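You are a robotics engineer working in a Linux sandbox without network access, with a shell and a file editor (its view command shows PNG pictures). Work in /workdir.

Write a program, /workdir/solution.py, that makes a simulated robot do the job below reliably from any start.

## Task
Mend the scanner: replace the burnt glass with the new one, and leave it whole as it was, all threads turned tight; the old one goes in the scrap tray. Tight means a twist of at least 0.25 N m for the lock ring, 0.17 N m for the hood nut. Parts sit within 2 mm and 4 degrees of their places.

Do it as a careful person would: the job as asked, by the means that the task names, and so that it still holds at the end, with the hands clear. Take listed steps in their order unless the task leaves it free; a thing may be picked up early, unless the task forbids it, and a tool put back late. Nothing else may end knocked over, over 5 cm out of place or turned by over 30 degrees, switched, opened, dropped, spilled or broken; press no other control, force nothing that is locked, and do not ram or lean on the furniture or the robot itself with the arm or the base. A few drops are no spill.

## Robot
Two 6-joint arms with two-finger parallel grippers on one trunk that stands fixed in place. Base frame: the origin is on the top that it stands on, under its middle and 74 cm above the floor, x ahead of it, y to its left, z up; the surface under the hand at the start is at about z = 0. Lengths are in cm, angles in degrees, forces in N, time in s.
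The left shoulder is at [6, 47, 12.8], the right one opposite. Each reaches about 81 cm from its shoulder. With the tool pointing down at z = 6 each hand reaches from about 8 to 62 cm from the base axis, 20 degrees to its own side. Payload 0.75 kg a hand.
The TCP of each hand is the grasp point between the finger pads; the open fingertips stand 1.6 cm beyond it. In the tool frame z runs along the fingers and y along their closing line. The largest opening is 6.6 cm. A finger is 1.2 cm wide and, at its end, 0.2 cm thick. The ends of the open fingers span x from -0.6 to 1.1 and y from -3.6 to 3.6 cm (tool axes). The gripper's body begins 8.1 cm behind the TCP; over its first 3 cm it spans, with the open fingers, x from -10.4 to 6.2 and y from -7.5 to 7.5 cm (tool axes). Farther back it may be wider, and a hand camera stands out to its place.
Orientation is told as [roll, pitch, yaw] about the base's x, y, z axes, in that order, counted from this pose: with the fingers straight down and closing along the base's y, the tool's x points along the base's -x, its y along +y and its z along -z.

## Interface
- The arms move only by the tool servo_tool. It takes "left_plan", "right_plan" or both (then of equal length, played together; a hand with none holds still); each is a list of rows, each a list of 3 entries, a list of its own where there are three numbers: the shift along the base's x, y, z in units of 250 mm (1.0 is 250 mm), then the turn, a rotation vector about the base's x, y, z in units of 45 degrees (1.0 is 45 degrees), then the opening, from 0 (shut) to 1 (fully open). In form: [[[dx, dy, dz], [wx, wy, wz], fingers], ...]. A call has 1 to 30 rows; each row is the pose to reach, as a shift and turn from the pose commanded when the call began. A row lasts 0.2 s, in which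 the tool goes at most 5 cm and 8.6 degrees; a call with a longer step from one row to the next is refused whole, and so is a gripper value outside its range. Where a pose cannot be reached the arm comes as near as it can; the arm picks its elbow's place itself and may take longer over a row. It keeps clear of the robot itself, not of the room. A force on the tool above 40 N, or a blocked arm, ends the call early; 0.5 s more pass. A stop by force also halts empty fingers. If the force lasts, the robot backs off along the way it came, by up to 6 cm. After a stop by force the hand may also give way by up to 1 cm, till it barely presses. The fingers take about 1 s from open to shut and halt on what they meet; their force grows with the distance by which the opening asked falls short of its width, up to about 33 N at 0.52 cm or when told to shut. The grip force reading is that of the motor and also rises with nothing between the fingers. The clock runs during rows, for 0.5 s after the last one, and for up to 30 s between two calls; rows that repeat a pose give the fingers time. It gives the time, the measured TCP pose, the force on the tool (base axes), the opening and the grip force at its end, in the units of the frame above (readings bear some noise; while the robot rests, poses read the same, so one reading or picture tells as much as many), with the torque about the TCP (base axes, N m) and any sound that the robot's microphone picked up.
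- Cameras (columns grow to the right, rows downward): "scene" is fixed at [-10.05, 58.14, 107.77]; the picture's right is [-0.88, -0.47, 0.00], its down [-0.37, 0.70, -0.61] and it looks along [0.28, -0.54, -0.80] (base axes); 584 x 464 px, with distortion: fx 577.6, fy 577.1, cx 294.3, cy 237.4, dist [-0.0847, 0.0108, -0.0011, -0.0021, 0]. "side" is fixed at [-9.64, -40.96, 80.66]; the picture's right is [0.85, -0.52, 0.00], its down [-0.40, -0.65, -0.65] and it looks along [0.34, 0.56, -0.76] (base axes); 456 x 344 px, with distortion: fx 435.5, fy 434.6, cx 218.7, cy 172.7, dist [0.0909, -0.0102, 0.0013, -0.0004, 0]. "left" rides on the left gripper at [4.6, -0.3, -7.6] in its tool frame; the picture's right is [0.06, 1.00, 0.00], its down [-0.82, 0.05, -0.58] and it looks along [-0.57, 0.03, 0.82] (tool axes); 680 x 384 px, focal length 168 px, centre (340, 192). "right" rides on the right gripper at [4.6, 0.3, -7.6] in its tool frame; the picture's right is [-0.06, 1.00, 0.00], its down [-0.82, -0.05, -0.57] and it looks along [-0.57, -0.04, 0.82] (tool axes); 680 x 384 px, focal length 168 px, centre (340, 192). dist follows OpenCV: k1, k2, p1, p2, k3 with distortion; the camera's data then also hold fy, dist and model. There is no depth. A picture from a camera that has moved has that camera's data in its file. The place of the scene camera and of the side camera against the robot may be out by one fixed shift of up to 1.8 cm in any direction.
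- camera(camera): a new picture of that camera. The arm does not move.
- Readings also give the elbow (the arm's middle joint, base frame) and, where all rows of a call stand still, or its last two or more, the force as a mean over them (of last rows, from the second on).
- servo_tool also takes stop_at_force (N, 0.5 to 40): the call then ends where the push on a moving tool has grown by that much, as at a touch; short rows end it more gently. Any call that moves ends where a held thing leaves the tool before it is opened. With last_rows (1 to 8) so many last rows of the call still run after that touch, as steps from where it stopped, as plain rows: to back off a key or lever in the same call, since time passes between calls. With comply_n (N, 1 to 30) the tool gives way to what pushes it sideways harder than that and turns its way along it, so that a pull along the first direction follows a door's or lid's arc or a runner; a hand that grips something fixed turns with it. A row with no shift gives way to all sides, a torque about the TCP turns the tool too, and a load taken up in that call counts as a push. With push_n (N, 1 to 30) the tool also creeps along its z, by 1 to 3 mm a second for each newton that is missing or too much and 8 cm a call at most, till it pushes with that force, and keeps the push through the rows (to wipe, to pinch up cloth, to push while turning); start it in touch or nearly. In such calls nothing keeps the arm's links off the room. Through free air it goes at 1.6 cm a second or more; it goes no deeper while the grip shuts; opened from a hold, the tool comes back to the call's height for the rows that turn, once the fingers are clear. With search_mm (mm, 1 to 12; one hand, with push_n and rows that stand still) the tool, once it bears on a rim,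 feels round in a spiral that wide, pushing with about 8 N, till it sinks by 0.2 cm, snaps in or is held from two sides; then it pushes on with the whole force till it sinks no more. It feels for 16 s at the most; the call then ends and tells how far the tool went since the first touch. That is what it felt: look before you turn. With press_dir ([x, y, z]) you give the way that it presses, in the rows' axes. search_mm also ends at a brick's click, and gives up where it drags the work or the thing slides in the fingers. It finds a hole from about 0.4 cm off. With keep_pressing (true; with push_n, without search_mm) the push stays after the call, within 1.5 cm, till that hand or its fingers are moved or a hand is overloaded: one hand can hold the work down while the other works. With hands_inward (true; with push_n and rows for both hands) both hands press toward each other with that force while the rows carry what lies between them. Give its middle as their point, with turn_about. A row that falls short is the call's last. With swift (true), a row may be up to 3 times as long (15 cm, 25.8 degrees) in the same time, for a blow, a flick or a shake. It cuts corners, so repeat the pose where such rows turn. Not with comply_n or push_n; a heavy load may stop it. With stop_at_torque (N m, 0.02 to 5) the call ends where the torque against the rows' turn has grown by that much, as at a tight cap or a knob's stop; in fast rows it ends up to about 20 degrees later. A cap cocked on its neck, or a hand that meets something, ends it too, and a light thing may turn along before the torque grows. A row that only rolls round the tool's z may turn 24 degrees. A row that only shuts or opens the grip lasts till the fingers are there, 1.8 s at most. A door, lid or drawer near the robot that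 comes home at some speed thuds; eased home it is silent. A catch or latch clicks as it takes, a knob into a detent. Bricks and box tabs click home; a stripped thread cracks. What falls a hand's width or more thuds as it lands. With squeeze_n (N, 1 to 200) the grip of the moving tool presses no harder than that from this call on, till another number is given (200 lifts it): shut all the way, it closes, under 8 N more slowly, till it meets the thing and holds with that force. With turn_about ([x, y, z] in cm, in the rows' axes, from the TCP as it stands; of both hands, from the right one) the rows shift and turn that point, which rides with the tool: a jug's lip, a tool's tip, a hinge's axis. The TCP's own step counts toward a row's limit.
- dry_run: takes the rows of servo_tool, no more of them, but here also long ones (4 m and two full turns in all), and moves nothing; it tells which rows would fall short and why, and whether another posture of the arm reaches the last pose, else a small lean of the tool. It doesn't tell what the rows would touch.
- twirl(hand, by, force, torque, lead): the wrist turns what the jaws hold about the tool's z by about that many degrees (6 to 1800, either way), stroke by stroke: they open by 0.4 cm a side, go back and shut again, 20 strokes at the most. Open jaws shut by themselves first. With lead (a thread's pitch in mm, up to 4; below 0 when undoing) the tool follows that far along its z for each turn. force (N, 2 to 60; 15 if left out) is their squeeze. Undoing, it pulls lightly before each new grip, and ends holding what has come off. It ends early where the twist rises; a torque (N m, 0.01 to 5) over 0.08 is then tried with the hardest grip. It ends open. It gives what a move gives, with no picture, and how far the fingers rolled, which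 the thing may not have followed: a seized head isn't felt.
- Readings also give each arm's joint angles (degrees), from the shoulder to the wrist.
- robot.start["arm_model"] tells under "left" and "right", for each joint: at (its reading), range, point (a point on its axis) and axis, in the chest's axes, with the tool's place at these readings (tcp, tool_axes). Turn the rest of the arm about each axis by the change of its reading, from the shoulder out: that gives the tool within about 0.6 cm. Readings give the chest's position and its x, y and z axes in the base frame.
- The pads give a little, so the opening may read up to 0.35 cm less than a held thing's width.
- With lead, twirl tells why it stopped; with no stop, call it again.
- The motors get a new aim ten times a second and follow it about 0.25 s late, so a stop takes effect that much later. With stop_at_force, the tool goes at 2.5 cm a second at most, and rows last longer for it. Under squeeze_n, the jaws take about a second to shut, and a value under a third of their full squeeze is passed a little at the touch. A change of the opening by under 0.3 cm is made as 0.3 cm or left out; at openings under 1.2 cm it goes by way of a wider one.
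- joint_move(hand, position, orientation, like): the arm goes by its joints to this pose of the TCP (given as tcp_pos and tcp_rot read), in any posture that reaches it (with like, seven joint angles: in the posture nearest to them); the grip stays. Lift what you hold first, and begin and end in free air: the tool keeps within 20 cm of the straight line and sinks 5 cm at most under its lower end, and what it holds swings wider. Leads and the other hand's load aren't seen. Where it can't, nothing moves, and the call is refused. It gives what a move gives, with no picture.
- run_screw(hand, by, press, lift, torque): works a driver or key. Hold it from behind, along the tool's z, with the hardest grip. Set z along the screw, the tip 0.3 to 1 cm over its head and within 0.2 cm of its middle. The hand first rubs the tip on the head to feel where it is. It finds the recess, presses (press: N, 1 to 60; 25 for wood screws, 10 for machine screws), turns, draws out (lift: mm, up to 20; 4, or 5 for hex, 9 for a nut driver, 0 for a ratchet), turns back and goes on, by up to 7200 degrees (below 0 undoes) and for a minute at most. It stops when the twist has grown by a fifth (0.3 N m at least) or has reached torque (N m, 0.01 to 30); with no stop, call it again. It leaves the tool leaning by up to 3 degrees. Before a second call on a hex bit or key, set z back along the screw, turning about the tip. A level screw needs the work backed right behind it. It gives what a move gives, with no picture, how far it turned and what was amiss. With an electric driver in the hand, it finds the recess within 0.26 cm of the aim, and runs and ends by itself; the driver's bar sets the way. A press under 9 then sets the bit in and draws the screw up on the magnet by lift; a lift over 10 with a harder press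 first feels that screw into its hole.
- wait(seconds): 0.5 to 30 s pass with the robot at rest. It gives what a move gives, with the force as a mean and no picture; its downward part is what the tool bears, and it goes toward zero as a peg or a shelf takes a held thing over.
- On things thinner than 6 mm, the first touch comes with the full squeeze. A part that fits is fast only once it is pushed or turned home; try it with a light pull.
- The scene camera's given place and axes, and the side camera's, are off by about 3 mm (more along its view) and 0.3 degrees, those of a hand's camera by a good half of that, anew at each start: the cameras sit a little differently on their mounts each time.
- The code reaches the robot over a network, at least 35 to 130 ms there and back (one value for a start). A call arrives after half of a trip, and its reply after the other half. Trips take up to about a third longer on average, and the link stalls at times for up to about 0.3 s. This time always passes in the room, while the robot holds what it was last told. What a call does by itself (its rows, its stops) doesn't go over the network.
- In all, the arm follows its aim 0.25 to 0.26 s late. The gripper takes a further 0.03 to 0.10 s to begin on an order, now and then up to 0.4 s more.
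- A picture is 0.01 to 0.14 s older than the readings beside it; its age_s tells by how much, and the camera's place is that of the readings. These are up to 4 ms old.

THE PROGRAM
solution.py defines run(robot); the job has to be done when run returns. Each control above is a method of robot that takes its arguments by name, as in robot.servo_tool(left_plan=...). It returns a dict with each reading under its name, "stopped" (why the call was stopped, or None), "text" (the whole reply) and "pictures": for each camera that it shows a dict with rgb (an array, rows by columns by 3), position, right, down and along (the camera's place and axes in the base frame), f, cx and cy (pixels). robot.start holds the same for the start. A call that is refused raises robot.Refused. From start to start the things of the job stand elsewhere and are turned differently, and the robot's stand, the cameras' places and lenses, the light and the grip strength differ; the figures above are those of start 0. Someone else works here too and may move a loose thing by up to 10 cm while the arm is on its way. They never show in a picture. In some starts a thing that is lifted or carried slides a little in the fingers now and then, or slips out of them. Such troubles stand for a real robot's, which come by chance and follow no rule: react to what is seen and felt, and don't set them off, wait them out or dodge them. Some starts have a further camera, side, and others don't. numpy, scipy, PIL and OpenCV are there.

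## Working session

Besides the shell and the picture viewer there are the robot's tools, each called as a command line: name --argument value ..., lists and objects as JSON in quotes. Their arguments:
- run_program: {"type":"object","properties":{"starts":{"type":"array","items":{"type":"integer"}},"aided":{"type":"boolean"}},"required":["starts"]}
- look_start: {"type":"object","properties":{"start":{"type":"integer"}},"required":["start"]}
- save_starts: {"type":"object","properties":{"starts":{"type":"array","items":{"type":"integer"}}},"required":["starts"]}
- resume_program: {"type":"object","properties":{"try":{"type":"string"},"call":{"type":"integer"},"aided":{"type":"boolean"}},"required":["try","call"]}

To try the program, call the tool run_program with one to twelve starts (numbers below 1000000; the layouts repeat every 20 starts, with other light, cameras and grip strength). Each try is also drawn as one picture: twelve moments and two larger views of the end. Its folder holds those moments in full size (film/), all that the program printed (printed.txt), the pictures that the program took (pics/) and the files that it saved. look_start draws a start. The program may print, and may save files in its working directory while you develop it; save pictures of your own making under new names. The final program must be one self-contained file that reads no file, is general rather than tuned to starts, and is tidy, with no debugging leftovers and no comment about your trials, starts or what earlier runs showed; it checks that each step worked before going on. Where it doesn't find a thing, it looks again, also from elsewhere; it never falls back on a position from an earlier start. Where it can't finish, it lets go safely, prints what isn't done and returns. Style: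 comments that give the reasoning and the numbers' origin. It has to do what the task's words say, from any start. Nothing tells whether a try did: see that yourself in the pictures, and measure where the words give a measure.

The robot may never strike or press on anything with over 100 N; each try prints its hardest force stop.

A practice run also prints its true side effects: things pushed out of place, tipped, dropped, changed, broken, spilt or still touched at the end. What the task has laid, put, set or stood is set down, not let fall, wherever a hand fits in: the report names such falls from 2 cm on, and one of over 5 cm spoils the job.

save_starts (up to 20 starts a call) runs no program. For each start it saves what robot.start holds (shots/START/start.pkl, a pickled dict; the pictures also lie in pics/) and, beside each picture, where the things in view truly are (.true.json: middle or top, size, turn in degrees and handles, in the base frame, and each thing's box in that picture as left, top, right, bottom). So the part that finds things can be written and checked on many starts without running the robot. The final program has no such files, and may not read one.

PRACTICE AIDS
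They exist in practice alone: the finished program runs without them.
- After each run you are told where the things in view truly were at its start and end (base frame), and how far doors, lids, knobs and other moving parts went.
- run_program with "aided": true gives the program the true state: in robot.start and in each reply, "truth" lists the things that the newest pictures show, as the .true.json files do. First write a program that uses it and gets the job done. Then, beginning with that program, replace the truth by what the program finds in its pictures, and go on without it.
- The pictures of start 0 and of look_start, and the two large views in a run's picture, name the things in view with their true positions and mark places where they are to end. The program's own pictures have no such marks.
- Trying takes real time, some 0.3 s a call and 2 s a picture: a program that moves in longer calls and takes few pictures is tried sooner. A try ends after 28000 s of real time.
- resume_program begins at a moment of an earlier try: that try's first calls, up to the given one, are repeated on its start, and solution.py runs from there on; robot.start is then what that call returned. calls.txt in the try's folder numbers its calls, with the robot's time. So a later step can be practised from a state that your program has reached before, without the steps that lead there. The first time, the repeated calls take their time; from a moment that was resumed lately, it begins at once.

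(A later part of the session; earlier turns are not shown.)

```bash
cd /workdir; ls; wc -l src/*.py; cat build.sh; cat tmp/ed.py
```

```text
ba0.py
build.sh
ctx.sh
e1.py
exp_base.py
fing.py
kin.py
lg.sh
mont.py
pics
runs
shots
solution.py
src
start0
t1.py
t2.py
t3.py
t4.py
t5.py
tmp
v0.py
  117 src/a_geom.py
  146 src/b_view.py
  191 src/c_arm.py
  109 src/d_survey.py
  114 src/dev.py
    1 src/e0.py
    1 src/e1.py
   59 src/e2.py
   35 src/e3.py
   66 src/e4.py
   86 src/e5.py
   14 src/e6.py
  160 src/e_parts.py
  190 src/f_room.py
  433 src/g_hand.py
  174 src/h_job.py
 1896 total
cd /workdir; cat src/[a-z]_*.py src/dev.py src/$1 > solution.py; python3 -c "import solution"
def sub(f,old,new,cnt=1):
    f='/workdir/src/'+f;s=open(f).read();assert s.count(old)>=1,(f,old);open(f,'w').write(s.replace(old,new,cnt))
def cut(f,a,b,new):
    f='/workdir/src/'+f;s=open(f).read();i=s.index(a);j=s.index(b,i) if b else len(s);open(f,'w').write(s[:i]+new+s[j:])
```

```bash
cd /workdir; cat src/a_geom.py src/b_view.py src/c_arm.py
```

```text
from itertools import product

import cv2
import numpy as np
from scipy.spatial import ConvexHull
from scipy.spatial.transform import Rotation

# Lengths are in cm and angles in degrees throughout.

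# The scanner, in its own frame: origin on the table under the lens, y along the
# line of the two studs.  Sizes were measured in hand-camera pictures.
PLATE_X, PLATE_Y, PLATE_Z = 4.53, 8.77, 6.2  # half sizes and height of the black top
PLATE_THICK = 1.0
STUD_Y = 7.0

# The gripper, in the tool frame (from the robot's data sheet).
FULL_OPEN = 6.6
TIP = 1.6                                    # the fingertips stand this far beyond the TCP
DOWN = np.diag([-1.0, 1.0, -1.0])            # tool axes at roll = pitch = yaw = 0
UP = np.array([0.0, 0.0, 1.0])


class Trouble(Exception):
    """A step did not work out."""


def rot(vector):
    return cv2.Rodrigues(np.radians(np.asarray(vector, float)))[0]


def rotvec(matrix):
    return Rotation.from_matrix(matrix).as_rotvec(degrees=True)


def spin(yaw):
    return rot([0.0, 0.0, yaw])


def facing(yaw):
    """Axes of a tool that points straight down."""
    return spin(yaw) @ DOWN


def wrap(angle, period=360.0):
    return (angle + period / 2) % period - period / 2


def tilt_of(axes):
    """The angle between a part's axis and the vertical."""
    return np.degrees(np.arccos(np.clip(axes[2, 2], -1, 1)))


def yaw_of(axes):
    """Heading of an upright part, or of a tool that points about straight down."""
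    return np.degrees(np.arctan2(-axes[0, 1], axes[1, 1]))


def length(vector):
    return float(np.linalg.norm(vector))


def circle(centre, radius, count=24):
    angle = np.arange(count) * 2 * np.pi / count
    return np.asarray(centre, float) + radius * np.c_[np.cos(angle), np.sin(angle), 0 * angle]


def box(x, y, z):
    return np.array([[-x, -y, z], [x, -y, z], [x, y, z], [-x, y, z]], float)


class Chain:
    """Kinematics of one arm, from the model that the robot gives."""

    REAL = [0, 1, 3, 4, 5, 6]                # the third of the seven readings is no joint

    def __init__(self, model, chest, chest_axes):
        to_base = np.array(chest_axes).T
        self.at = np.array(model["at"])[self.REAL]
        self.limits = np.array(model["range"])[self.REAL]
        self.points = np.array(model["point"])[self.REAL] @ to_base.T + chest
        axes = np.array(model["axis"])[self.REAL] @ to_base.T
        self.axes = axes / np.linalg.norm(axes, axis=1)[:, None]
        self.tcp = to_base @ model["tcp"] + chest
        self.tool = Rotation.from_matrix(to_base @ np.array(model["tool_axes"]).T).as_matrix()
        self.shoulder = self.points[1]

    def forward(self, q):
        """TCP, tool axes and the Jacobian (cm and degrees per degree) at joint angles q."""
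        turn, shift, axes, points = np.eye(3), np.zeros(3), [], []
        for axis, point, angle in zip(self.axes, self.points, q - self.at):
            axes.append(turn @ axis)
            points.append(turn @ point + shift)
            step = rot(axis * angle)
            shift = shift + turn @ (point - step @ point)
            turn = turn @ step
        tcp, axes = turn @ self.tcp + shift, np.array(axes)
        jacobian = np.vstack([np.radians(np.cross(axes, tcp - np.array(points))).T, axes.T])
        return tcp, turn @ self.tool, jacobian

    def elbow(self, q):
        point = self.points[2]
        for k in (1, 0):
            point = self.points[k] + rot(self.axes[k] * (q[k] - self.at[k])) @ (point - self.points[k])
        return point

    def inverse(self, tcp, axes, q):
        """Joint angles near q for a pose, or None where the arm is too short."""
        q = np.array(q, float)
        for _ in range(40):
            now, now_axes, jacobian = self.forward(q)
            error = np.r_[tcp - now, rotvec(axes @ now_axes.T)]
            if np.abs(error).max() < 1e-3:
                return q
            step = np.linalg.lstsq(jacobian, error, rcond=None)[0]
            q += step * min(1.0, 25.0 / np.abs(step).max())
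            q[2] = max(q[2], 3.0)            # never through the stretched elbow
        return None


class View:
    """A picture and the pose of its camera (columns of `axes`: right, down, along)."""

    def __init__(self, picture, position=None, axes=None):
        self.rgb = picture["rgb"].astype(np.float32)
        self.position = np.array(picture["position"]) if position is None else position
        self.axes = np.array([picture[k] for k in ("right", "down", "along")]).T if axes is None else axes
        self.focal = np.array([picture["f"], picture.get("fy", picture["f"])])
        self.centre = np.array([picture["cx"], picture["cy"]]) - 0.5   # pixel middles are whole numbers
        self.dist = picture.get("dist")
        self.hidden = np.zeros(self.rgb.shape[:2], np.uint8)           # what the fingers and their load cover

    def project(self, points):
        local = (points - self.position) @ self.axes
        xy = local[..., :2] / np.maximum(local[..., 2:], 1e-3)
        if self.dist is not None:
            k1, k2, p1, p2, k3 = self.dist
            x, y = np.moveaxis(np.clip(xy, -1.2, 1.2), -1, 0)         # the lens model holds in the picture only
            r2 = x * x + y * y
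            gain = 1 + r2 * (k1 + r2 * (k2 + r2 * k3))
            xy = np.stack([x * gain + 2 * p1 * x * y + p2 * (r2 + 2 * x * x),
                           y * gain + p1 * (r2 + 2 * y * y) + 2 * p2 * x * y], -1)
        return xy * self.focal + self.centre

    def outward(self, points, tangents):
        """Pixels of points on an outline, and the unit normals to the left of their tangents."""
        pixels = self.project(points)
        along = self.project(points + 0.01 * tangents) - pixels
        along /= np.linalg.norm(along, axis=-1, keepdims=True)
        return pixels, np.stack([along[..., 1], -along[..., 0]], -1)

    def cover(self, mask, points):
        """Mark the convex outline of some points in a mask."""
        pixels = np.clip(self.project(points), -4000, 4000)
        cv2.fillConvexPoly(mask, cv2.convexHull(np.round(pixels).astype(np.int32)), 1)


def sample(image, pixels, outside=None):
    """Image values at fractional pixels; the last axis of the result is the channel."""
    flat = pixels.reshape(-1, pixels.shape[-2], 2).astype(np.float32)
    border = cv2.BORDER_REPLICATE if outside is None else cv2.BORDER_CONSTANT
    values = cv2.remap(image, flat, None, cv2.INTER_LINEAR, borderMode=border, borderValue=(outside or 0,) * 4)
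    return values.reshape(*pixels.shape[:-1], -1)


STEP = 0.25                                   # profiles across an edge are read every quarter pixel


def profiles(image, pixels, normals, reach):
    """Offsets within reach, and the image one pixel inside and outside of each."""
    offsets = np.arange(-reach - 1, reach + 1 + STEP / 2, STEP)
    values = sample(image, pixels[:, None] + normals[:, None] * offsets[:, None])
    span = int(1 / STEP)
    return offsets[span:-span], values[:, :-2 * span], values[:, 2 * span:]


def dark_edge(view, pixels, normals, reach):
    """Offsets, the colour step at each, and how well it fits the border of something black."""
    offsets, inner, outer = profiles(view.rgb, pixels, normals, reach)
    step = np.linalg.norm(outer - inner, axis=2) * (outer.max(2) > inner.max(2))
    return offsets, step, np.minimum(step / (inner.max(2) + 25), 0.8)


def peaks(offsets, step, guess):
    """Middle and height of the step that lies within a pixel of each guess."""
    near = np.abs(offsets - guess[:, None]) <= 1.0
    top = (step * near).argmax(1)
    height = step[np.arange(len(step)), top]
    weight = np.clip(step - 0.6 * height[:, None], 0, None) * (np.abs(offsets - offsets[top][:, None]) <= 1.5)
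    return (weight * offsets).sum(1) / (weight.sum(1) + 1e-9), height


def straight_edge(view, pixels, normals, reach):
    """How far the two ends of a straight dark edge lie from the predicted pixels, or None."""
    offsets, step, fit = dark_edge(view, pixels, normals, reach + 2)
    place = np.linalg.norm(pixels - pixels[0], axis=1)
    mix = np.c_[1 - place / place[-1], place / place[-1]]
    # Try all lines in reach, so that glints and clutter at single points count for little.
    ends = np.arange(-reach, reach + 0.01, 0.5)
    lines = np.stack(np.meshgrid(ends, ends), -1).reshape(-1, 2)
    lines = lines[np.abs(lines[:, 0] - lines[:, 1]) <= 1 + 0.15 * place[-1]]
    index = np.round((lines @ mix.T - offsets[0]) / STEP).astype(int)
    score = fit[np.arange(len(fit)), index].mean(1) * (1 - 0.15 * (lines ** 2).mean(1) / reach ** 2)
    line = lines[score.argmax()]
    found, height = peaks(offsets, step, mix @ line)
    for _ in range(4):
        weight = np.minimum(height / 20, 1) ** 2 / (1 + ((found - mix @ line) / 0.35) ** 2)
        line = np.linalg.solve(mix.T @ (mix * weight[:, None]) + 1e-3 * np.eye(2), mix.T @ (found * weight) + 1e-3 * line)
    if weight.mean() < 0.35 or score.max() < 0.12:
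        return None
    return line, weight.sum()


# Outline of a finger in the tool frame, with y counted from its pad: the two corners
# of the tip, then a point farther back on the camera's side and on the far side.
FINGER = np.array([[0.883, 0.026, 1.642], [-0.119, 0.006, 1.590], [1.569, 1.871, -2.0], [-2.125, 0.560, -4.0]])


def finger_outline(side, width):
    return (FINGER + [0, width / 2, 0]) * [1, side, 1]


def camera_mount(picture, hand, width):
    """Place and axes of a hand camera in the tool frame.

    The camera sits up to 3 mm off its drawing, so its place is fitted to the outline
    of the fingers.  Its turn is off by 0.2 degrees only, and is left as drawn."""
    s = 1 if hand == "left" else -1
    axes = Rotation.from_matrix(np.array([[s * 0.0597, 0.9982, 0.0002], [-0.8166, s * 0.0488, -0.5751],
                                          [-0.5741, s * 0.0343, 0.8181]]).T).as_matrix()
    drawn = np.array([4.647, -s * 0.283, -7.594])
    view = View(picture, drawn.copy(), axes)
    edges = []
    for side in (-1, 1):
        near, far, back, far_back = finger_outline(side, width)
        for a, b, first, last in ((near, far, 0.2, 0.8), (back, near, 0.4, 0.93), (far, far_back, 0.05, 0.8)):
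            edges.append((a + np.linspace(first, last, 14)[:, None] * (b - a), side * (a - b)))
    for reach in (8, 4, 2):
        rows, wanted = list(np.eye(3) / 0.15), list((drawn - view.position) / 0.15)
        for points, tangent in edges:
            pixels, normals = view.outward(points, tangent)
            edge = straight_edge(view, pixels, normals, reach)
            for end, offset in zip((0, -1), edge[0] if edge else ()):
                moved = view.project(points[end] - 1e-3 * np.eye(3)) - pixels[end]
                rows.append(moved @ normals[end] / 1e-3 / 0.3)
                wanted.append(offset / 0.3)
        rows, wanted, weight = np.array(rows), np.array(wanted), np.ones(len(rows))
        for _ in range(5):
            shift = np.linalg.lstsq(rows * weight[:, None], wanted * weight, rcond=None)[0]
            weight[3:] = 1 / np.sqrt(1 + (rows @ shift - wanted)[3:] ** 2)
        view.position = view.position + shift
    return (view.position, axes) if weight[3:].sum() > 6 else None


def finger_mask(picture, mount, width):
    """The part of a hand's picture that its fingers cover: all below their upper outlines."""
    view = View(picture, *mount)
    for side in (-1, 1):
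        near, far, back, far_back = view.project(finger_outline(side, width))
        knuckle = near + 2.2 * (back - near)
        outline = [far + 4 * (far_back - far), far, near, knuckle, knuckle + [side * 60, -8],
                   knuckle + [side * 600, 20], knuckle + [side * 600, 900]]
        cv2.fillPoly(view.hidden, [np.round(outline).astype(np.int32)], 1)
    return view.hidden


class Arm:
    """One arm.  It keeps its command in joint angles and makes up for the joints' friction."""

    # A moving joint trails its command by about this much (low ends of measured values,
    # since too much would overshoot).
    FRICTION = np.array([0.22, 0.6, 0.33, 0.1, 0.08, 0.3])
    ROLL = 160.0                              # the wrist rolls 175 degrees each way

    def __init__(self, robot, side, survey):
        self.robot, self.side, self.survey = robot, side, survey
        start = robot.start
        self.chain = Chain(start["arm_model"][side], np.array(start["chest position"]), start["chest axes"])
        self.roll_sense = np.sign(self.chain.axes[5, 2])
        self.mount = None
        self.opening = start[side + "_gripper_width"]
        self.load = np.zeros(6)               # the share of the command that friction is holding back
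        self.note(start)
        self.command = self.chain.inverse(self.read_tcp, facing(round(yaw_of(self.read_axes) / 5) * 5), self.q)
        self.sag = self.command - self.q

    def note(self, reply):
        def get(name):
            return np.array(reply[f"{self.side}_{name}"])

        self.read_tcp = get("tcp_pos")
        self.read_axes = Rotation.from_euler("xyz", get("tcp_rot"), degrees=True).as_matrix() @ DOWN
        self.force, self.torque = get("wrist_force"), get("wrist_torque")
        self.width = float(get("gripper_width"))
        q = get("joint angles")[Chain.REAL]
        # The pose is read more finely than the joint angles.
        fine = self.chain.inverse(self.read_tcp, self.read_axes, q)
        self.q = q if fine is None else fine

    def pose(self):
        """True TCP and tool axes, as far as the pictures have told."""
        return self.chain.forward(self.q + self.survey.offsets(self.side))[:2]

    def camera(self, errors):
        """The hand camera's place and axes, given the errors of the joints and of its own turn."""
        tcp, axes, _ = self.chain.forward(self.q + errors[:6])
        tips, turned = tcp + TIP * axes[:, 2], axes @ rot(errors[6:])   # the fingertips fix its place
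        return tips + turned @ (self.mount[0] - TIP * UP), turned @ self.mount[1]

    def look(self):
        picture = self.robot.camera(camera=self.side)["pictures"][self.side]
        if self.mount is None:
            self.mount = camera_mount(picture, self.side, self.width)
        if self.mount is None:
            raise Trouble(f"the {self.side} camera does not show its fingers")
        view = View(picture, *self.camera(self.survey.errors(self.side)))
        view.hidden = finger_mask(picture, self.mount, self.width)
        return view

    def rows(self, commands, openings):
        tcp, axes, _ = self.chain.forward(self.command)
        rows, before = [], np.zeros(3)
        for command, opening in zip(commands, openings):
            to, to_axes, _ = self.chain.forward(command)
            turn = rotvec(to_axes @ axes.T)
            if length(turn - before) > 180:   # count on past half a turn
                turn *= 1 - 360 / length(turn)
            rows.append([list((to - tcp) / 25), list(turn / 45), min(opening / FULL_OPEN, 1.0)])
            before = turn
        return {self.side + "_plan": rows}

    def send(self, commands, openings=None, **options):
        """Play joint commands, one a row.  Tells whether a stop that was asked for ended them."""
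        openings = openings or [self.opening] * len(commands)
        for first in range(0, len(commands), 30):
            batch = slice(first, first + 30)
            reply = self.robot.servo_tool(**self.rows(commands[batch], openings[batch]), **options)
            self.note(reply)
            self.opening = openings[batch][-1]
            if reply["stopped"]:
                # The robot does not tell where its command stands now: near the arm is the best guess.
                self.command, self.load = self.q + self.sag, np.zeros(6)
                if "stop_at_torque" in options and "torque" in reply["stopped"]:
                    return True
                raise Trouble(reply["stopped"])
            for command in commands[batch]:
                self.load = np.clip(self.load + command - self.command, -self.FRICTION, self.FRICTION)
                self.command = np.array(command)
        return False

    def follow(self, path, opening=None, free=True):
        """Go through joint angles (as read), leading each joint by its friction.

        In free air, what is left of the gap to the command is the arm's sag."""
        commands, load = [], self.load
        before = self.q if free else self.command - self.sag - load
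        travel = np.abs(path[-1] - before)[:5].max()
        for q in path:
            moving = np.abs(q - before) > 0.02
            load = np.where(moving, np.sign(q - before) * self.FRICTION, load)
            before = np.where(moving, q, before)
            commands.append(q + self.sag + load)
        self.send(commands + commands[-1:], opening and [opening] * (len(commands) + 1))
        if free:
            self.sag += min(0.6 + 0.02 * travel, 1.0) * (self.command - self.q - self.load - self.sag)

    def bearing(self, point):
        away = point[:2] - self.chain.shoulder[:2]
        return np.degrees(np.arctan2(away[1], away[0]))

    def roll_for(self, tcp, axes):
        """How far the tool is turned against the arm's own heading, counter-clockwise from above."""
        return wrap(yaw_of(axes) - self.bearing(tcp))

    def joints_for(self, tcp, axes):
        """Joint angles (as read) that truly give a pose, or None."""
        near = self.chain.at.copy()
        near[0] += (self.bearing(tcp) - self.bearing(self.chain.tcp)) * np.sign(self.chain.axes[0, 2])
        near[5] += (self.roll_for(tcp, axes) - self.roll_for(self.chain.tcp, self.chain.tool)) * self.roll_sense
        q = self.chain.inverse(tcp, axes, near)
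        return None if q is None else q - self.survey.offsets(self.side)

    def reaches(self, tcp, axes):
        """Whether a pose leaves all joints some room.  The elbow is straight at a reading of 11 degrees."""
        q = self.joints_for(tcp, axes)
        return q is not None and q[2] > 30 and bool((np.abs(q - self.chain.limits.mean(1)) < np.ptp(self.chain.limits, axis=1) / 2 - 5).all())

    def polar(self, point):
        """Bearing, distance from the shoulder's axis, and height."""
        return np.array([self.bearing(point), length((point - self.chain.shoulder)[:2]), point[2]])

    def unpolar(self, bearing, radius, height):
        return np.r_[self.chain.shoulder[:2], height] + spin(bearing) @ [radius, 0, 0]

    def line(self, start, end, speed):
        """Poses along an arc round the shoulder that starts and ends gently.  The wrist rolls evenly."""
        (now, now_axes), (tcp, axes) = start, end
        first, change = self.polar(now), self.polar(tcp) - self.polar(now)
        turn = change[0] + self.roll_for(tcp, axes) - self.roll_for(now, now_axes)
        lean = rotvec(axes @ (spin(turn) @ now_axes).T)
        way = length(change * [np.radians(first[1] + max(change[1], 0)), 1, 1])
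        count = int(np.ceil(1.5 * max(way / speed, (abs(turn) + length(lean)) / 6.5, 0.6)))
        times = np.arange(1, count + 1) / count
        return [(self.unpolar(*first + t * change), rot(t * lean) @ spin(t * turn) @ now_axes)
                for t in times ** 2 * (3 - 2 * times)]

    def trace(self, poses, opening=None, free=True):
        path = [self.joints_for(*pose) for pose in poses]
        if any(q is None for q in path):
            raise Trouble(f"the {self.side} arm is too short")
        self.follow(path, opening, free)

    def move(self, tcp, axes, opening=None, speed=3.5, free=True):
        self.trace(self.line(self.pose(), (tcp, axes), speed), opening, free)

    def settle(self, point, axes, tip=np.zeros(3), within=0.06, height=0.25, lean=1.0):
        """Bring a point of the tool (`tip`) to a place, with the tool's axes about as given.

        The big joints stick and then jump by a millimetre, so the last correction is left
        to the wrist, at the price of a slight lean."""
        scale, stress = 1 / np.array([within, within, height, lean, lean, 0.8]), np.array([5, 5, 1, 1, 1, 1])
        for _ in range(5):
            tcp, now_axes, jacobian = self.chain.forward(self.q + self.survey.offsets(self.side))
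            lever = now_axes @ tip
            jacobian[:3] += np.radians(np.cross(jacobian[3:].T, lever)).T
            error = np.r_[point - tcp - lever, rotvec(axes @ now_axes.T)] * scale
            if np.abs(error).max() < 1:
                return
            for joints in ([3, 4, 5], [0, 3, 4, 5], [1, 2, 3, 4, 5], [0, 1, 2, 3, 4, 5]):
                effect = jacobian[:, joints] * scale[:, None]
                step = np.zeros(6)
                step[joints] = np.linalg.lstsq(effect * stress[:, None], error * stress, rcond=None)[0]
                if np.abs(error - effect @ step[joints]).max() < 0.8:
                    break
            self.follow([self.q + step * k for k in np.linspace(0, 1, 2 + int(np.abs(step).max() / 2))[1:]])

    def grip(self, opening, **options):
        """Take all push out of the command (friction keeps the arm where it is), then work the fingers."""
        self.send([self.q + self.sag] * 3, [self.opening, self.opening, opening], **options)
        self.load = np.zeros(6)

    def rise(self, height):
        """The change of the joints that lifts the tool by a little."""
        return np.linalg.solve(self.chain.forward(self.q + self.survey.offsets(self.side))[2], [0, 0, height, 0, 0, 0])

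    @property
    def roll(self):
        return self.q[5] * self.roll_sense

    def stroke(self, angle, rise=0.0, pace=23.0, **options):
        """Roll the wrist, counter-clockwise from above for a positive angle, while rising."""
        change = self.rise(rise)
        change[5] += angle * self.roll_sense
        count = max(int(np.ceil(abs(angle) / pace)), 1)
        return self.send([self.command + change * k / count for k in range(1, count + 1)], **options)
```

```bash
cd /workdir; cat src/d_survey.py src/e_parts.py
```

```text
class Survey:
    """A Kalman filter for the scanner's place and the errors of the joint readings.

    The scanner is screwed to the table and its black top is a sharp rectangle.  Each
    picture of it tells where the hand truly is; a fixed offset in each joint carries
    that over to other poses."""

    ARM = [1.0, 1.0, 1.0, 2.5, 2.5, 2.0, 0.2, 0.2, 0.2]          # spread of six offsets and the camera's turn
    DRIFT = np.array([0.03, 0.03, 0.03, 0.06, 0.06, 0.06, 0, 0, 0])   # play in the gears, from picture to picture

    def __init__(self):
        self.state = np.zeros(21)             # the scanner's x, y and yaw; the left arm; the right arm
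        self.cov = np.diag(np.array([1.2, 1.2, 3.0] + 2 * self.ARM) ** 2)

    @staticmethod
    def span(side):
        return slice(3, 12) if side == "left" else slice(12, 21)

    def errors(self, side):
        return self.state[self.span(side)]

    def offsets(self, side):
        return self.errors(side)[:6]

    @property
    def axes(self):
        return spin(self.state[2])

    def place(self, points):
        """Points of the scanner's frame in the base frame."""
        return np.asarray(points, float) @ self.axes.T + [*self.state[:2], 0.0]

    def aim(self, view, arm, state):
        """Set a view's camera pose, in the scanner's frame, for a state."""
        position, axes = arm.camera(state[self.span(arm.side)])
        back = spin(-state[2])
        view.position, view.axes = back @ (position - [*state[:2], 0.0]), back @ axes

    @staticmethod
    def plate_edges(view, solids):
        """The stretches of the top's four edges that a view (in the scanner's frame) shows."""
        hidden = view.hidden.copy()
        for solid in solids:
            view.cover(hidden, solid)
        hidden = cv2.dilate(hidden, np.ones((7, 7), np.uint8)).astype(np.float32)
        hidden[:4] = hidden[-4:] = hidden[:, :4] = hidden[:, -4:] = 1
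        corners = box(PLATE_X, PLATE_Y, PLATE_Z)
        for a, b in zip(corners, np.roll(corners, -1, 0)):
            tangent = (b - a) / length(b - a)
            points = a + np.arange(0.3, length(b - a) - 0.29, 0.2)[:, None] * tangent
            beyond = (view.position - a) @ np.cross(tangent, UP)
            if beyond > 0:                    # seen from outside, the black ends at the plate's lower edge
                points = points - PLATE_THICK * UP
            points = points[sample(hidden, view.project(points))[:, 0] == 0]
            if len(points) >= 8:
                yield points, -tangent

    def absorb(self, view, arm, state, points, targets, normals, noise):
        """The state, its covariance and the misfits once points have been seen on lines in a view."""
        def misfit(trial):
            self.aim(view, arm, trial)
            return ((targets - view.project(points)) * normals).sum(1)

        spread, units = noise, np.eye(len(state))
        for _ in range(4):
            error, slope = misfit(state), np.zeros((len(points), len(state)))
            for k in [0, 1, 2, *range(len(state))[self.span(arm.side)]]:
                slope[:, k] = (error - misfit(state + 1e-3 * units[k])) / 1e-3
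            gain = self.cov @ slope.T @ np.linalg.inv(slope @ self.cov @ slope.T + np.diag(spread ** 2))
            state = self.state + gain @ (error + slope @ (state - self.state))
            error = misfit(state)
            spread = noise * np.sqrt(1 + (error / noise / 2) ** 4)       # a false edge loses its say
        cov = self.cov - gain @ slope @ self.cov
        return state, (cov + cov.T) / 2, error

    def update(self, view, arm, solids, rough=None):
        """Correct the state from a hand's view, in which `solids` hide some of the plate.

        `rough` is the scanner's foot and axes as that view suggests, for a first picture.
        Gives the number of edges that agreed; the view gets its corrected pose."""
        span, state, agreed = self.span(arm.side), self.state, 0
        self.cov[span, span] += np.diag(self.DRIFT ** 2)
        solids = [(solid - self.place([0, 0, 0])) @ self.axes for solid in solids]
        if rough:
            corners = np.repeat(box(PLATE_X, PLATE_Y, PLATE_Z), 2, 0)
            targets = view.project(corners @ rough[1].T + rough[0])
            state = self.absorb(view, arm, state, corners, targets, np.tile(np.eye(2), (4, 1)), np.full(8, 3.0))[0]
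        for reach in (9, 4, 2) if rough else (5, 2):
            self.aim(view, arm, state)
            seen = []
            for points, tangent in self.plate_edges(view, solids):
                pixels, normals = view.outward(points, tangent)
                edge = straight_edge(view, pixels, normals, reach)
                for end, offset in zip((0, -1), edge[0] if edge else ()):
                    # Blur makes the black look 0.2 pixels larger.
                    seen.append((points[end], pixels[end] + (offset - 0.2) * normals[end], normals[end],
                                 np.hypot(0.3, 0.8 / np.sqrt(edge[1]))))
            if not seen:
                agreed = 0
                break
            points, targets, normals, noise = map(np.array, zip(*seen))
            state, cov, error = self.absorb(view, arm, state, points, targets, normals, noise)
            agreed = int((np.abs(error) < 2.5 * noise).reshape(-1, 2).all(1).sum())
        if agreed >= (3 if rough else 2):
            self.state, self.cov = state, cov
        view.position, view.axes = arm.camera(self.errors(arm.side))
        return agreed


HUES = {"brass": 45.0, "red": 5.0, "blue": 214.0}


def ramp(value, low, high):
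    return np.clip((value - low) / (high - low), 0, 1)


def paint(rgb, colour):
    """How much each pixel looks like a colour, from 0 to 1."""
    rgb = np.ascontiguousarray(rgb, np.float32)
    hue, saturation, value = np.moveaxis(cv2.cvtColor(rgb, cv2.COLOR_RGB2HSV), -1, 0)
    if colour in HUES:
        off = np.abs(wrap(hue - HUES[colour]))
        return ramp(off, 26, 14) * ramp(saturation * value / (value + 8), 0.28, 0.45)
    # The table's green exceeds its red and blue by a fifth; the light's cast is under a twentieth.
    green = (rgb[..., 1] - (rgb[..., 0] + rgb[..., 2]) / 2) / (value + 8)
    table = ramp(green, 0.07, 0.13) * ramp(np.abs(hue - 120), 60, 45)
    if colour == "table":
        return table
    light = np.median(value[table > 0.9]) if (table > 0.9).any() else np.median(value)
    if colour == "black":
        return ramp(value / light, 0.62, 0.42) * ramp(green, 0.16, 0.10)
    if colour == "paper":
        return ramp(value / light, 1.05, 1.3) * ramp(green, 0.13, 0.07) * ramp(saturation, 0.35, 0.25)
    return ramp(green, 0.13, 0.07) * ramp(saturation, 0.35, 0.22) * ramp(value / light, 0.5, 0.75)   # silver


def rim(radius, z, y=0.0):
    return circle([0.0, y, z], radius, int(16 + 20 * radius))


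def hull_rim(points, spacing=0.3):
    """Evenly spaced points round the convex outline of some points at one height."""
    corners = points[cv2.convexHull(points[:, :2].astype(np.float32), returnPoints=False)[:, 0]]
    corners = np.vstack([corners, corners[:1]])
    run = np.r_[0, np.cumsum(np.linalg.norm(np.diff(corners, axis=0), axis=1))]
    return np.stack([np.interp(np.arange(0, run[-1], spacing), run, column) for column in corners.T], 1)


def depth_outside(pixels, others):
    """How far pixels lie outside of the convex outline of others (below 0: inside)."""
    hull = cv2.convexHull(others.astype(np.float32))[:, 0]
    edges = np.roll(hull, -1, 0) - hull
    normals = np.c_[edges[:, 1], -edges[:, 0]] / (np.linalg.norm(edges, axis=1)[:, None] + 1e-9)
    return (pixels @ normals.T - (hull * normals).sum(1)).max(1)


class Shape:
    """A part in its own frame, whose origin is the middle of its foot.

    It is made of convex bodies, each given by its rims, and has a bore from the top."""

    def __init__(self, colour, bodies, bore):
        self.colour, self.bodies, self.bore = colour, [np.vstack(rims) for rims in bodies], bore
        self.points = np.vstack(self.bodies)
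        self.height = self.points[:, 2].max()
        top = self.points[self.points[:, 2] == self.height]
        self.radius = np.abs(top[:, 0]).max()                    # where the fingers take it
        self.reach = np.linalg.norm(self.points[:, :2], axis=1).max()
        clockwise = lambda points: np.roll(points, 1, 0) - np.roll(points, -1, 0)
        self.tangents = np.vstack([clockwise(points) for rims in bodies for points in rims])
        self.inner = rim(bore, self.height)
        self.inner_tangents = -clockwise(self.inner)

    def contour(self, view, foot, axes):
        """Points and tangents of the outline that a view shows, the near side of the bore included."""
        pixels = view.project(self.points @ axes.T + foot)
        seen = np.ones(len(pixels), bool)
        for body in self.bodies:
            seen &= depth_outside(pixels, view.project(body @ axes.T + foot)) > -0.1
        eye = (view.position - foot) @ axes
        # A narrow bore is dark all round; a wide one shows its own wall on the far side.
        near = (((eye - self.inner) * self.inner)[:, :2].sum(1) > 0) | (self.bore < 0.5)
        return (np.vstack([self.points[seen], self.inner[near]]),
                np.vstack([self.tangents[seen], self.inner_tangents[near]]))

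    def draw(self, view, foot, axes):
        """A mask of the pixels that have the part's colour."""
        mask, hole = np.zeros_like(view.hidden), np.zeros_like(view.hidden)
        for body in self.bodies:
            view.cover(mask, body @ axes.T + foot)
        view.cover(hole, (self.inner * [0.85, 0.85, 1]) @ axes.T + foot)
        return mask & ~hole

    def shift_in(self, view, colour, foot, axes, reach):
        """The shift in pixels, up to reach, that lays the part's picture on its colour best, and how well."""
        mask = self.draw(view, foot, axes)
        halo = cv2.dilate(mask, np.ones((11, 11), np.uint8)) & ~mask
        free = view.hidden == 0
        if (mask * free).sum() < 30:
            return np.zeros(2), 0.0
        x, y, w, h = cv2.boundingRect(halo)
        window = lambda image: np.pad(image.astype(np.float32), reach)[y:y + h + 2 * reach, x:x + w + 2 * reach]
        share = lambda area: [cv2.matchTemplate(window(image), area[y:y + h, x:x + w].astype(np.float32), cv2.TM_CCORR)
                              for image in (colour * free, free)]
        (inside, inside_seen), (outside, outside_seen) = share(mask), share(halo)
        score = inside / (inside_seen + 0.1 * mask.sum()) - outside / (outside_seen + 0.1 * halo.sum())
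        _, best, _, where = cv2.minMaxLoc(score)
        return np.array(where) - reach, best

    def fit(self, view, foot, axes, spread, frame=np.eye(3), search=0):
        """Fit the pose to the outline in a view.  Gives foot, axes and the share of the outline found.

        `spread` tells how far the guess may be off: three shifts of the top and three turns
        about it, along the axes of `frame`.  With `search`, it may be that many pixels off."""
        colour = paint(view.rgb, self.colour)
        hidden = cv2.dilate(view.hidden, np.ones((5, 5), np.uint8)).astype(np.float32)
        top, spread = foot + self.height * axes[:, 2], np.array(spread, float)

        def pose(change):
            turned = rot(frame @ change[3:]) @ axes
            return top + frame @ change[:3] - self.height * turned[:, 2], turned

        def project(points, change):
            at, turned = pose(change)
            return view.project(points @ turned.T + at)

        change, found = np.zeros(6), 0.0
        for reach in ([0] if search else []) + [5, 3, 2, 1.5]:
            at, turned = pose(change)
            points, tangents = self.contour(view, at, turned)
            pixels, normals = view.outward(points @ turned.T + at, tangents @ turned.T)
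            if reach:
                free = sample(hidden, pixels, outside=1)[:, 0] == 0
                if free.sum() < 12:
                    return foot, axes, 0.0
                points, pixels, normals = points[free], pixels[free], normals[free]
                offsets, inner, outer = profiles(view.rgb, pixels, normals, reach + 1)
                step = np.linalg.norm(outer - inner, axis=2)
                inside = profiles(colour, pixels - normals, normals, reach + 1)[1][..., 0]
                outside = profiles(colour, pixels + normals, normals, reach + 1)[2][..., 0]
                score = np.minimum(step / 25, 1) * inside * (1.25 - outside) * np.exp(-0.5 * (offsets / reach) ** 2)
                offset, _ = peaks(offsets, step, offsets[score.argmax(1)])
                trust = np.minimum(score.max(1) / 0.6, 1)
            else:
                offset, trust = normals @ self.shift_in(view, colour, at, turned, search)[0], np.ones(len(points))
            target = pixels + offset[:, None] * normals
            for k in range(5):
                now = project(points, change)
                error = ((target - now) * normals).sum(1)
                slope = np.stack([((project(points, change + 1e-3 * unit) - now) * normals).sum(1) / 1e-3
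                                  for unit in np.eye(6)], 1)
                agree = 1 / (1 + (error / (0.3 * reach if reach and k else 50)) ** 2)
                # Neighbouring points err together, so each counts as good to 1.5 pixels only.
                weight = trust ** 2 * agree / 1.5 ** 2
                change += np.linalg.solve(slope.T @ (slope * weight[:, None]) + np.diag(spread ** -2),
                                          slope.T @ (error * weight) - change / spread ** 2)
            found = float(np.mean(trust * (np.abs(error) < 1.0)))
        return *pose(change), found


# Radii and heights were fitted to outlines in hand-camera pictures.
NUT = Shape("brass", [[rim(1.155, 2.8), rim(1.14, 1.8)], [rim(0.55, 1.8), rim(0.55, 0.0)]], 0.29)
GLASS = Shape("brass", [[rim(1.77, 1.5), rim(1.74, 0.0)]], 1.31)
SEAL = Shape("red", [[rim(2.06, 1.0), rim(2.06, 0.0)]], 1.28)
RING = Shape("blue", [[rim(2.6, 2.5), rim(2.65, 0.0)]], 1.42)
FLANGE = [hull_rim(np.vstack([rim(3.64, z), rim(1.21, z, STUD_Y), rim(1.21, z, -STUD_Y)])) for z in (0.0, 0.4)]
HOOD = Shape("silver", [FLANGE, [rim(3.2, 0.4), rim(3.25, 3.8), rim(2.1, 5.2)], [rim(2.1, 5.2), rim(2.03, 6.4)]], 1.75)
```

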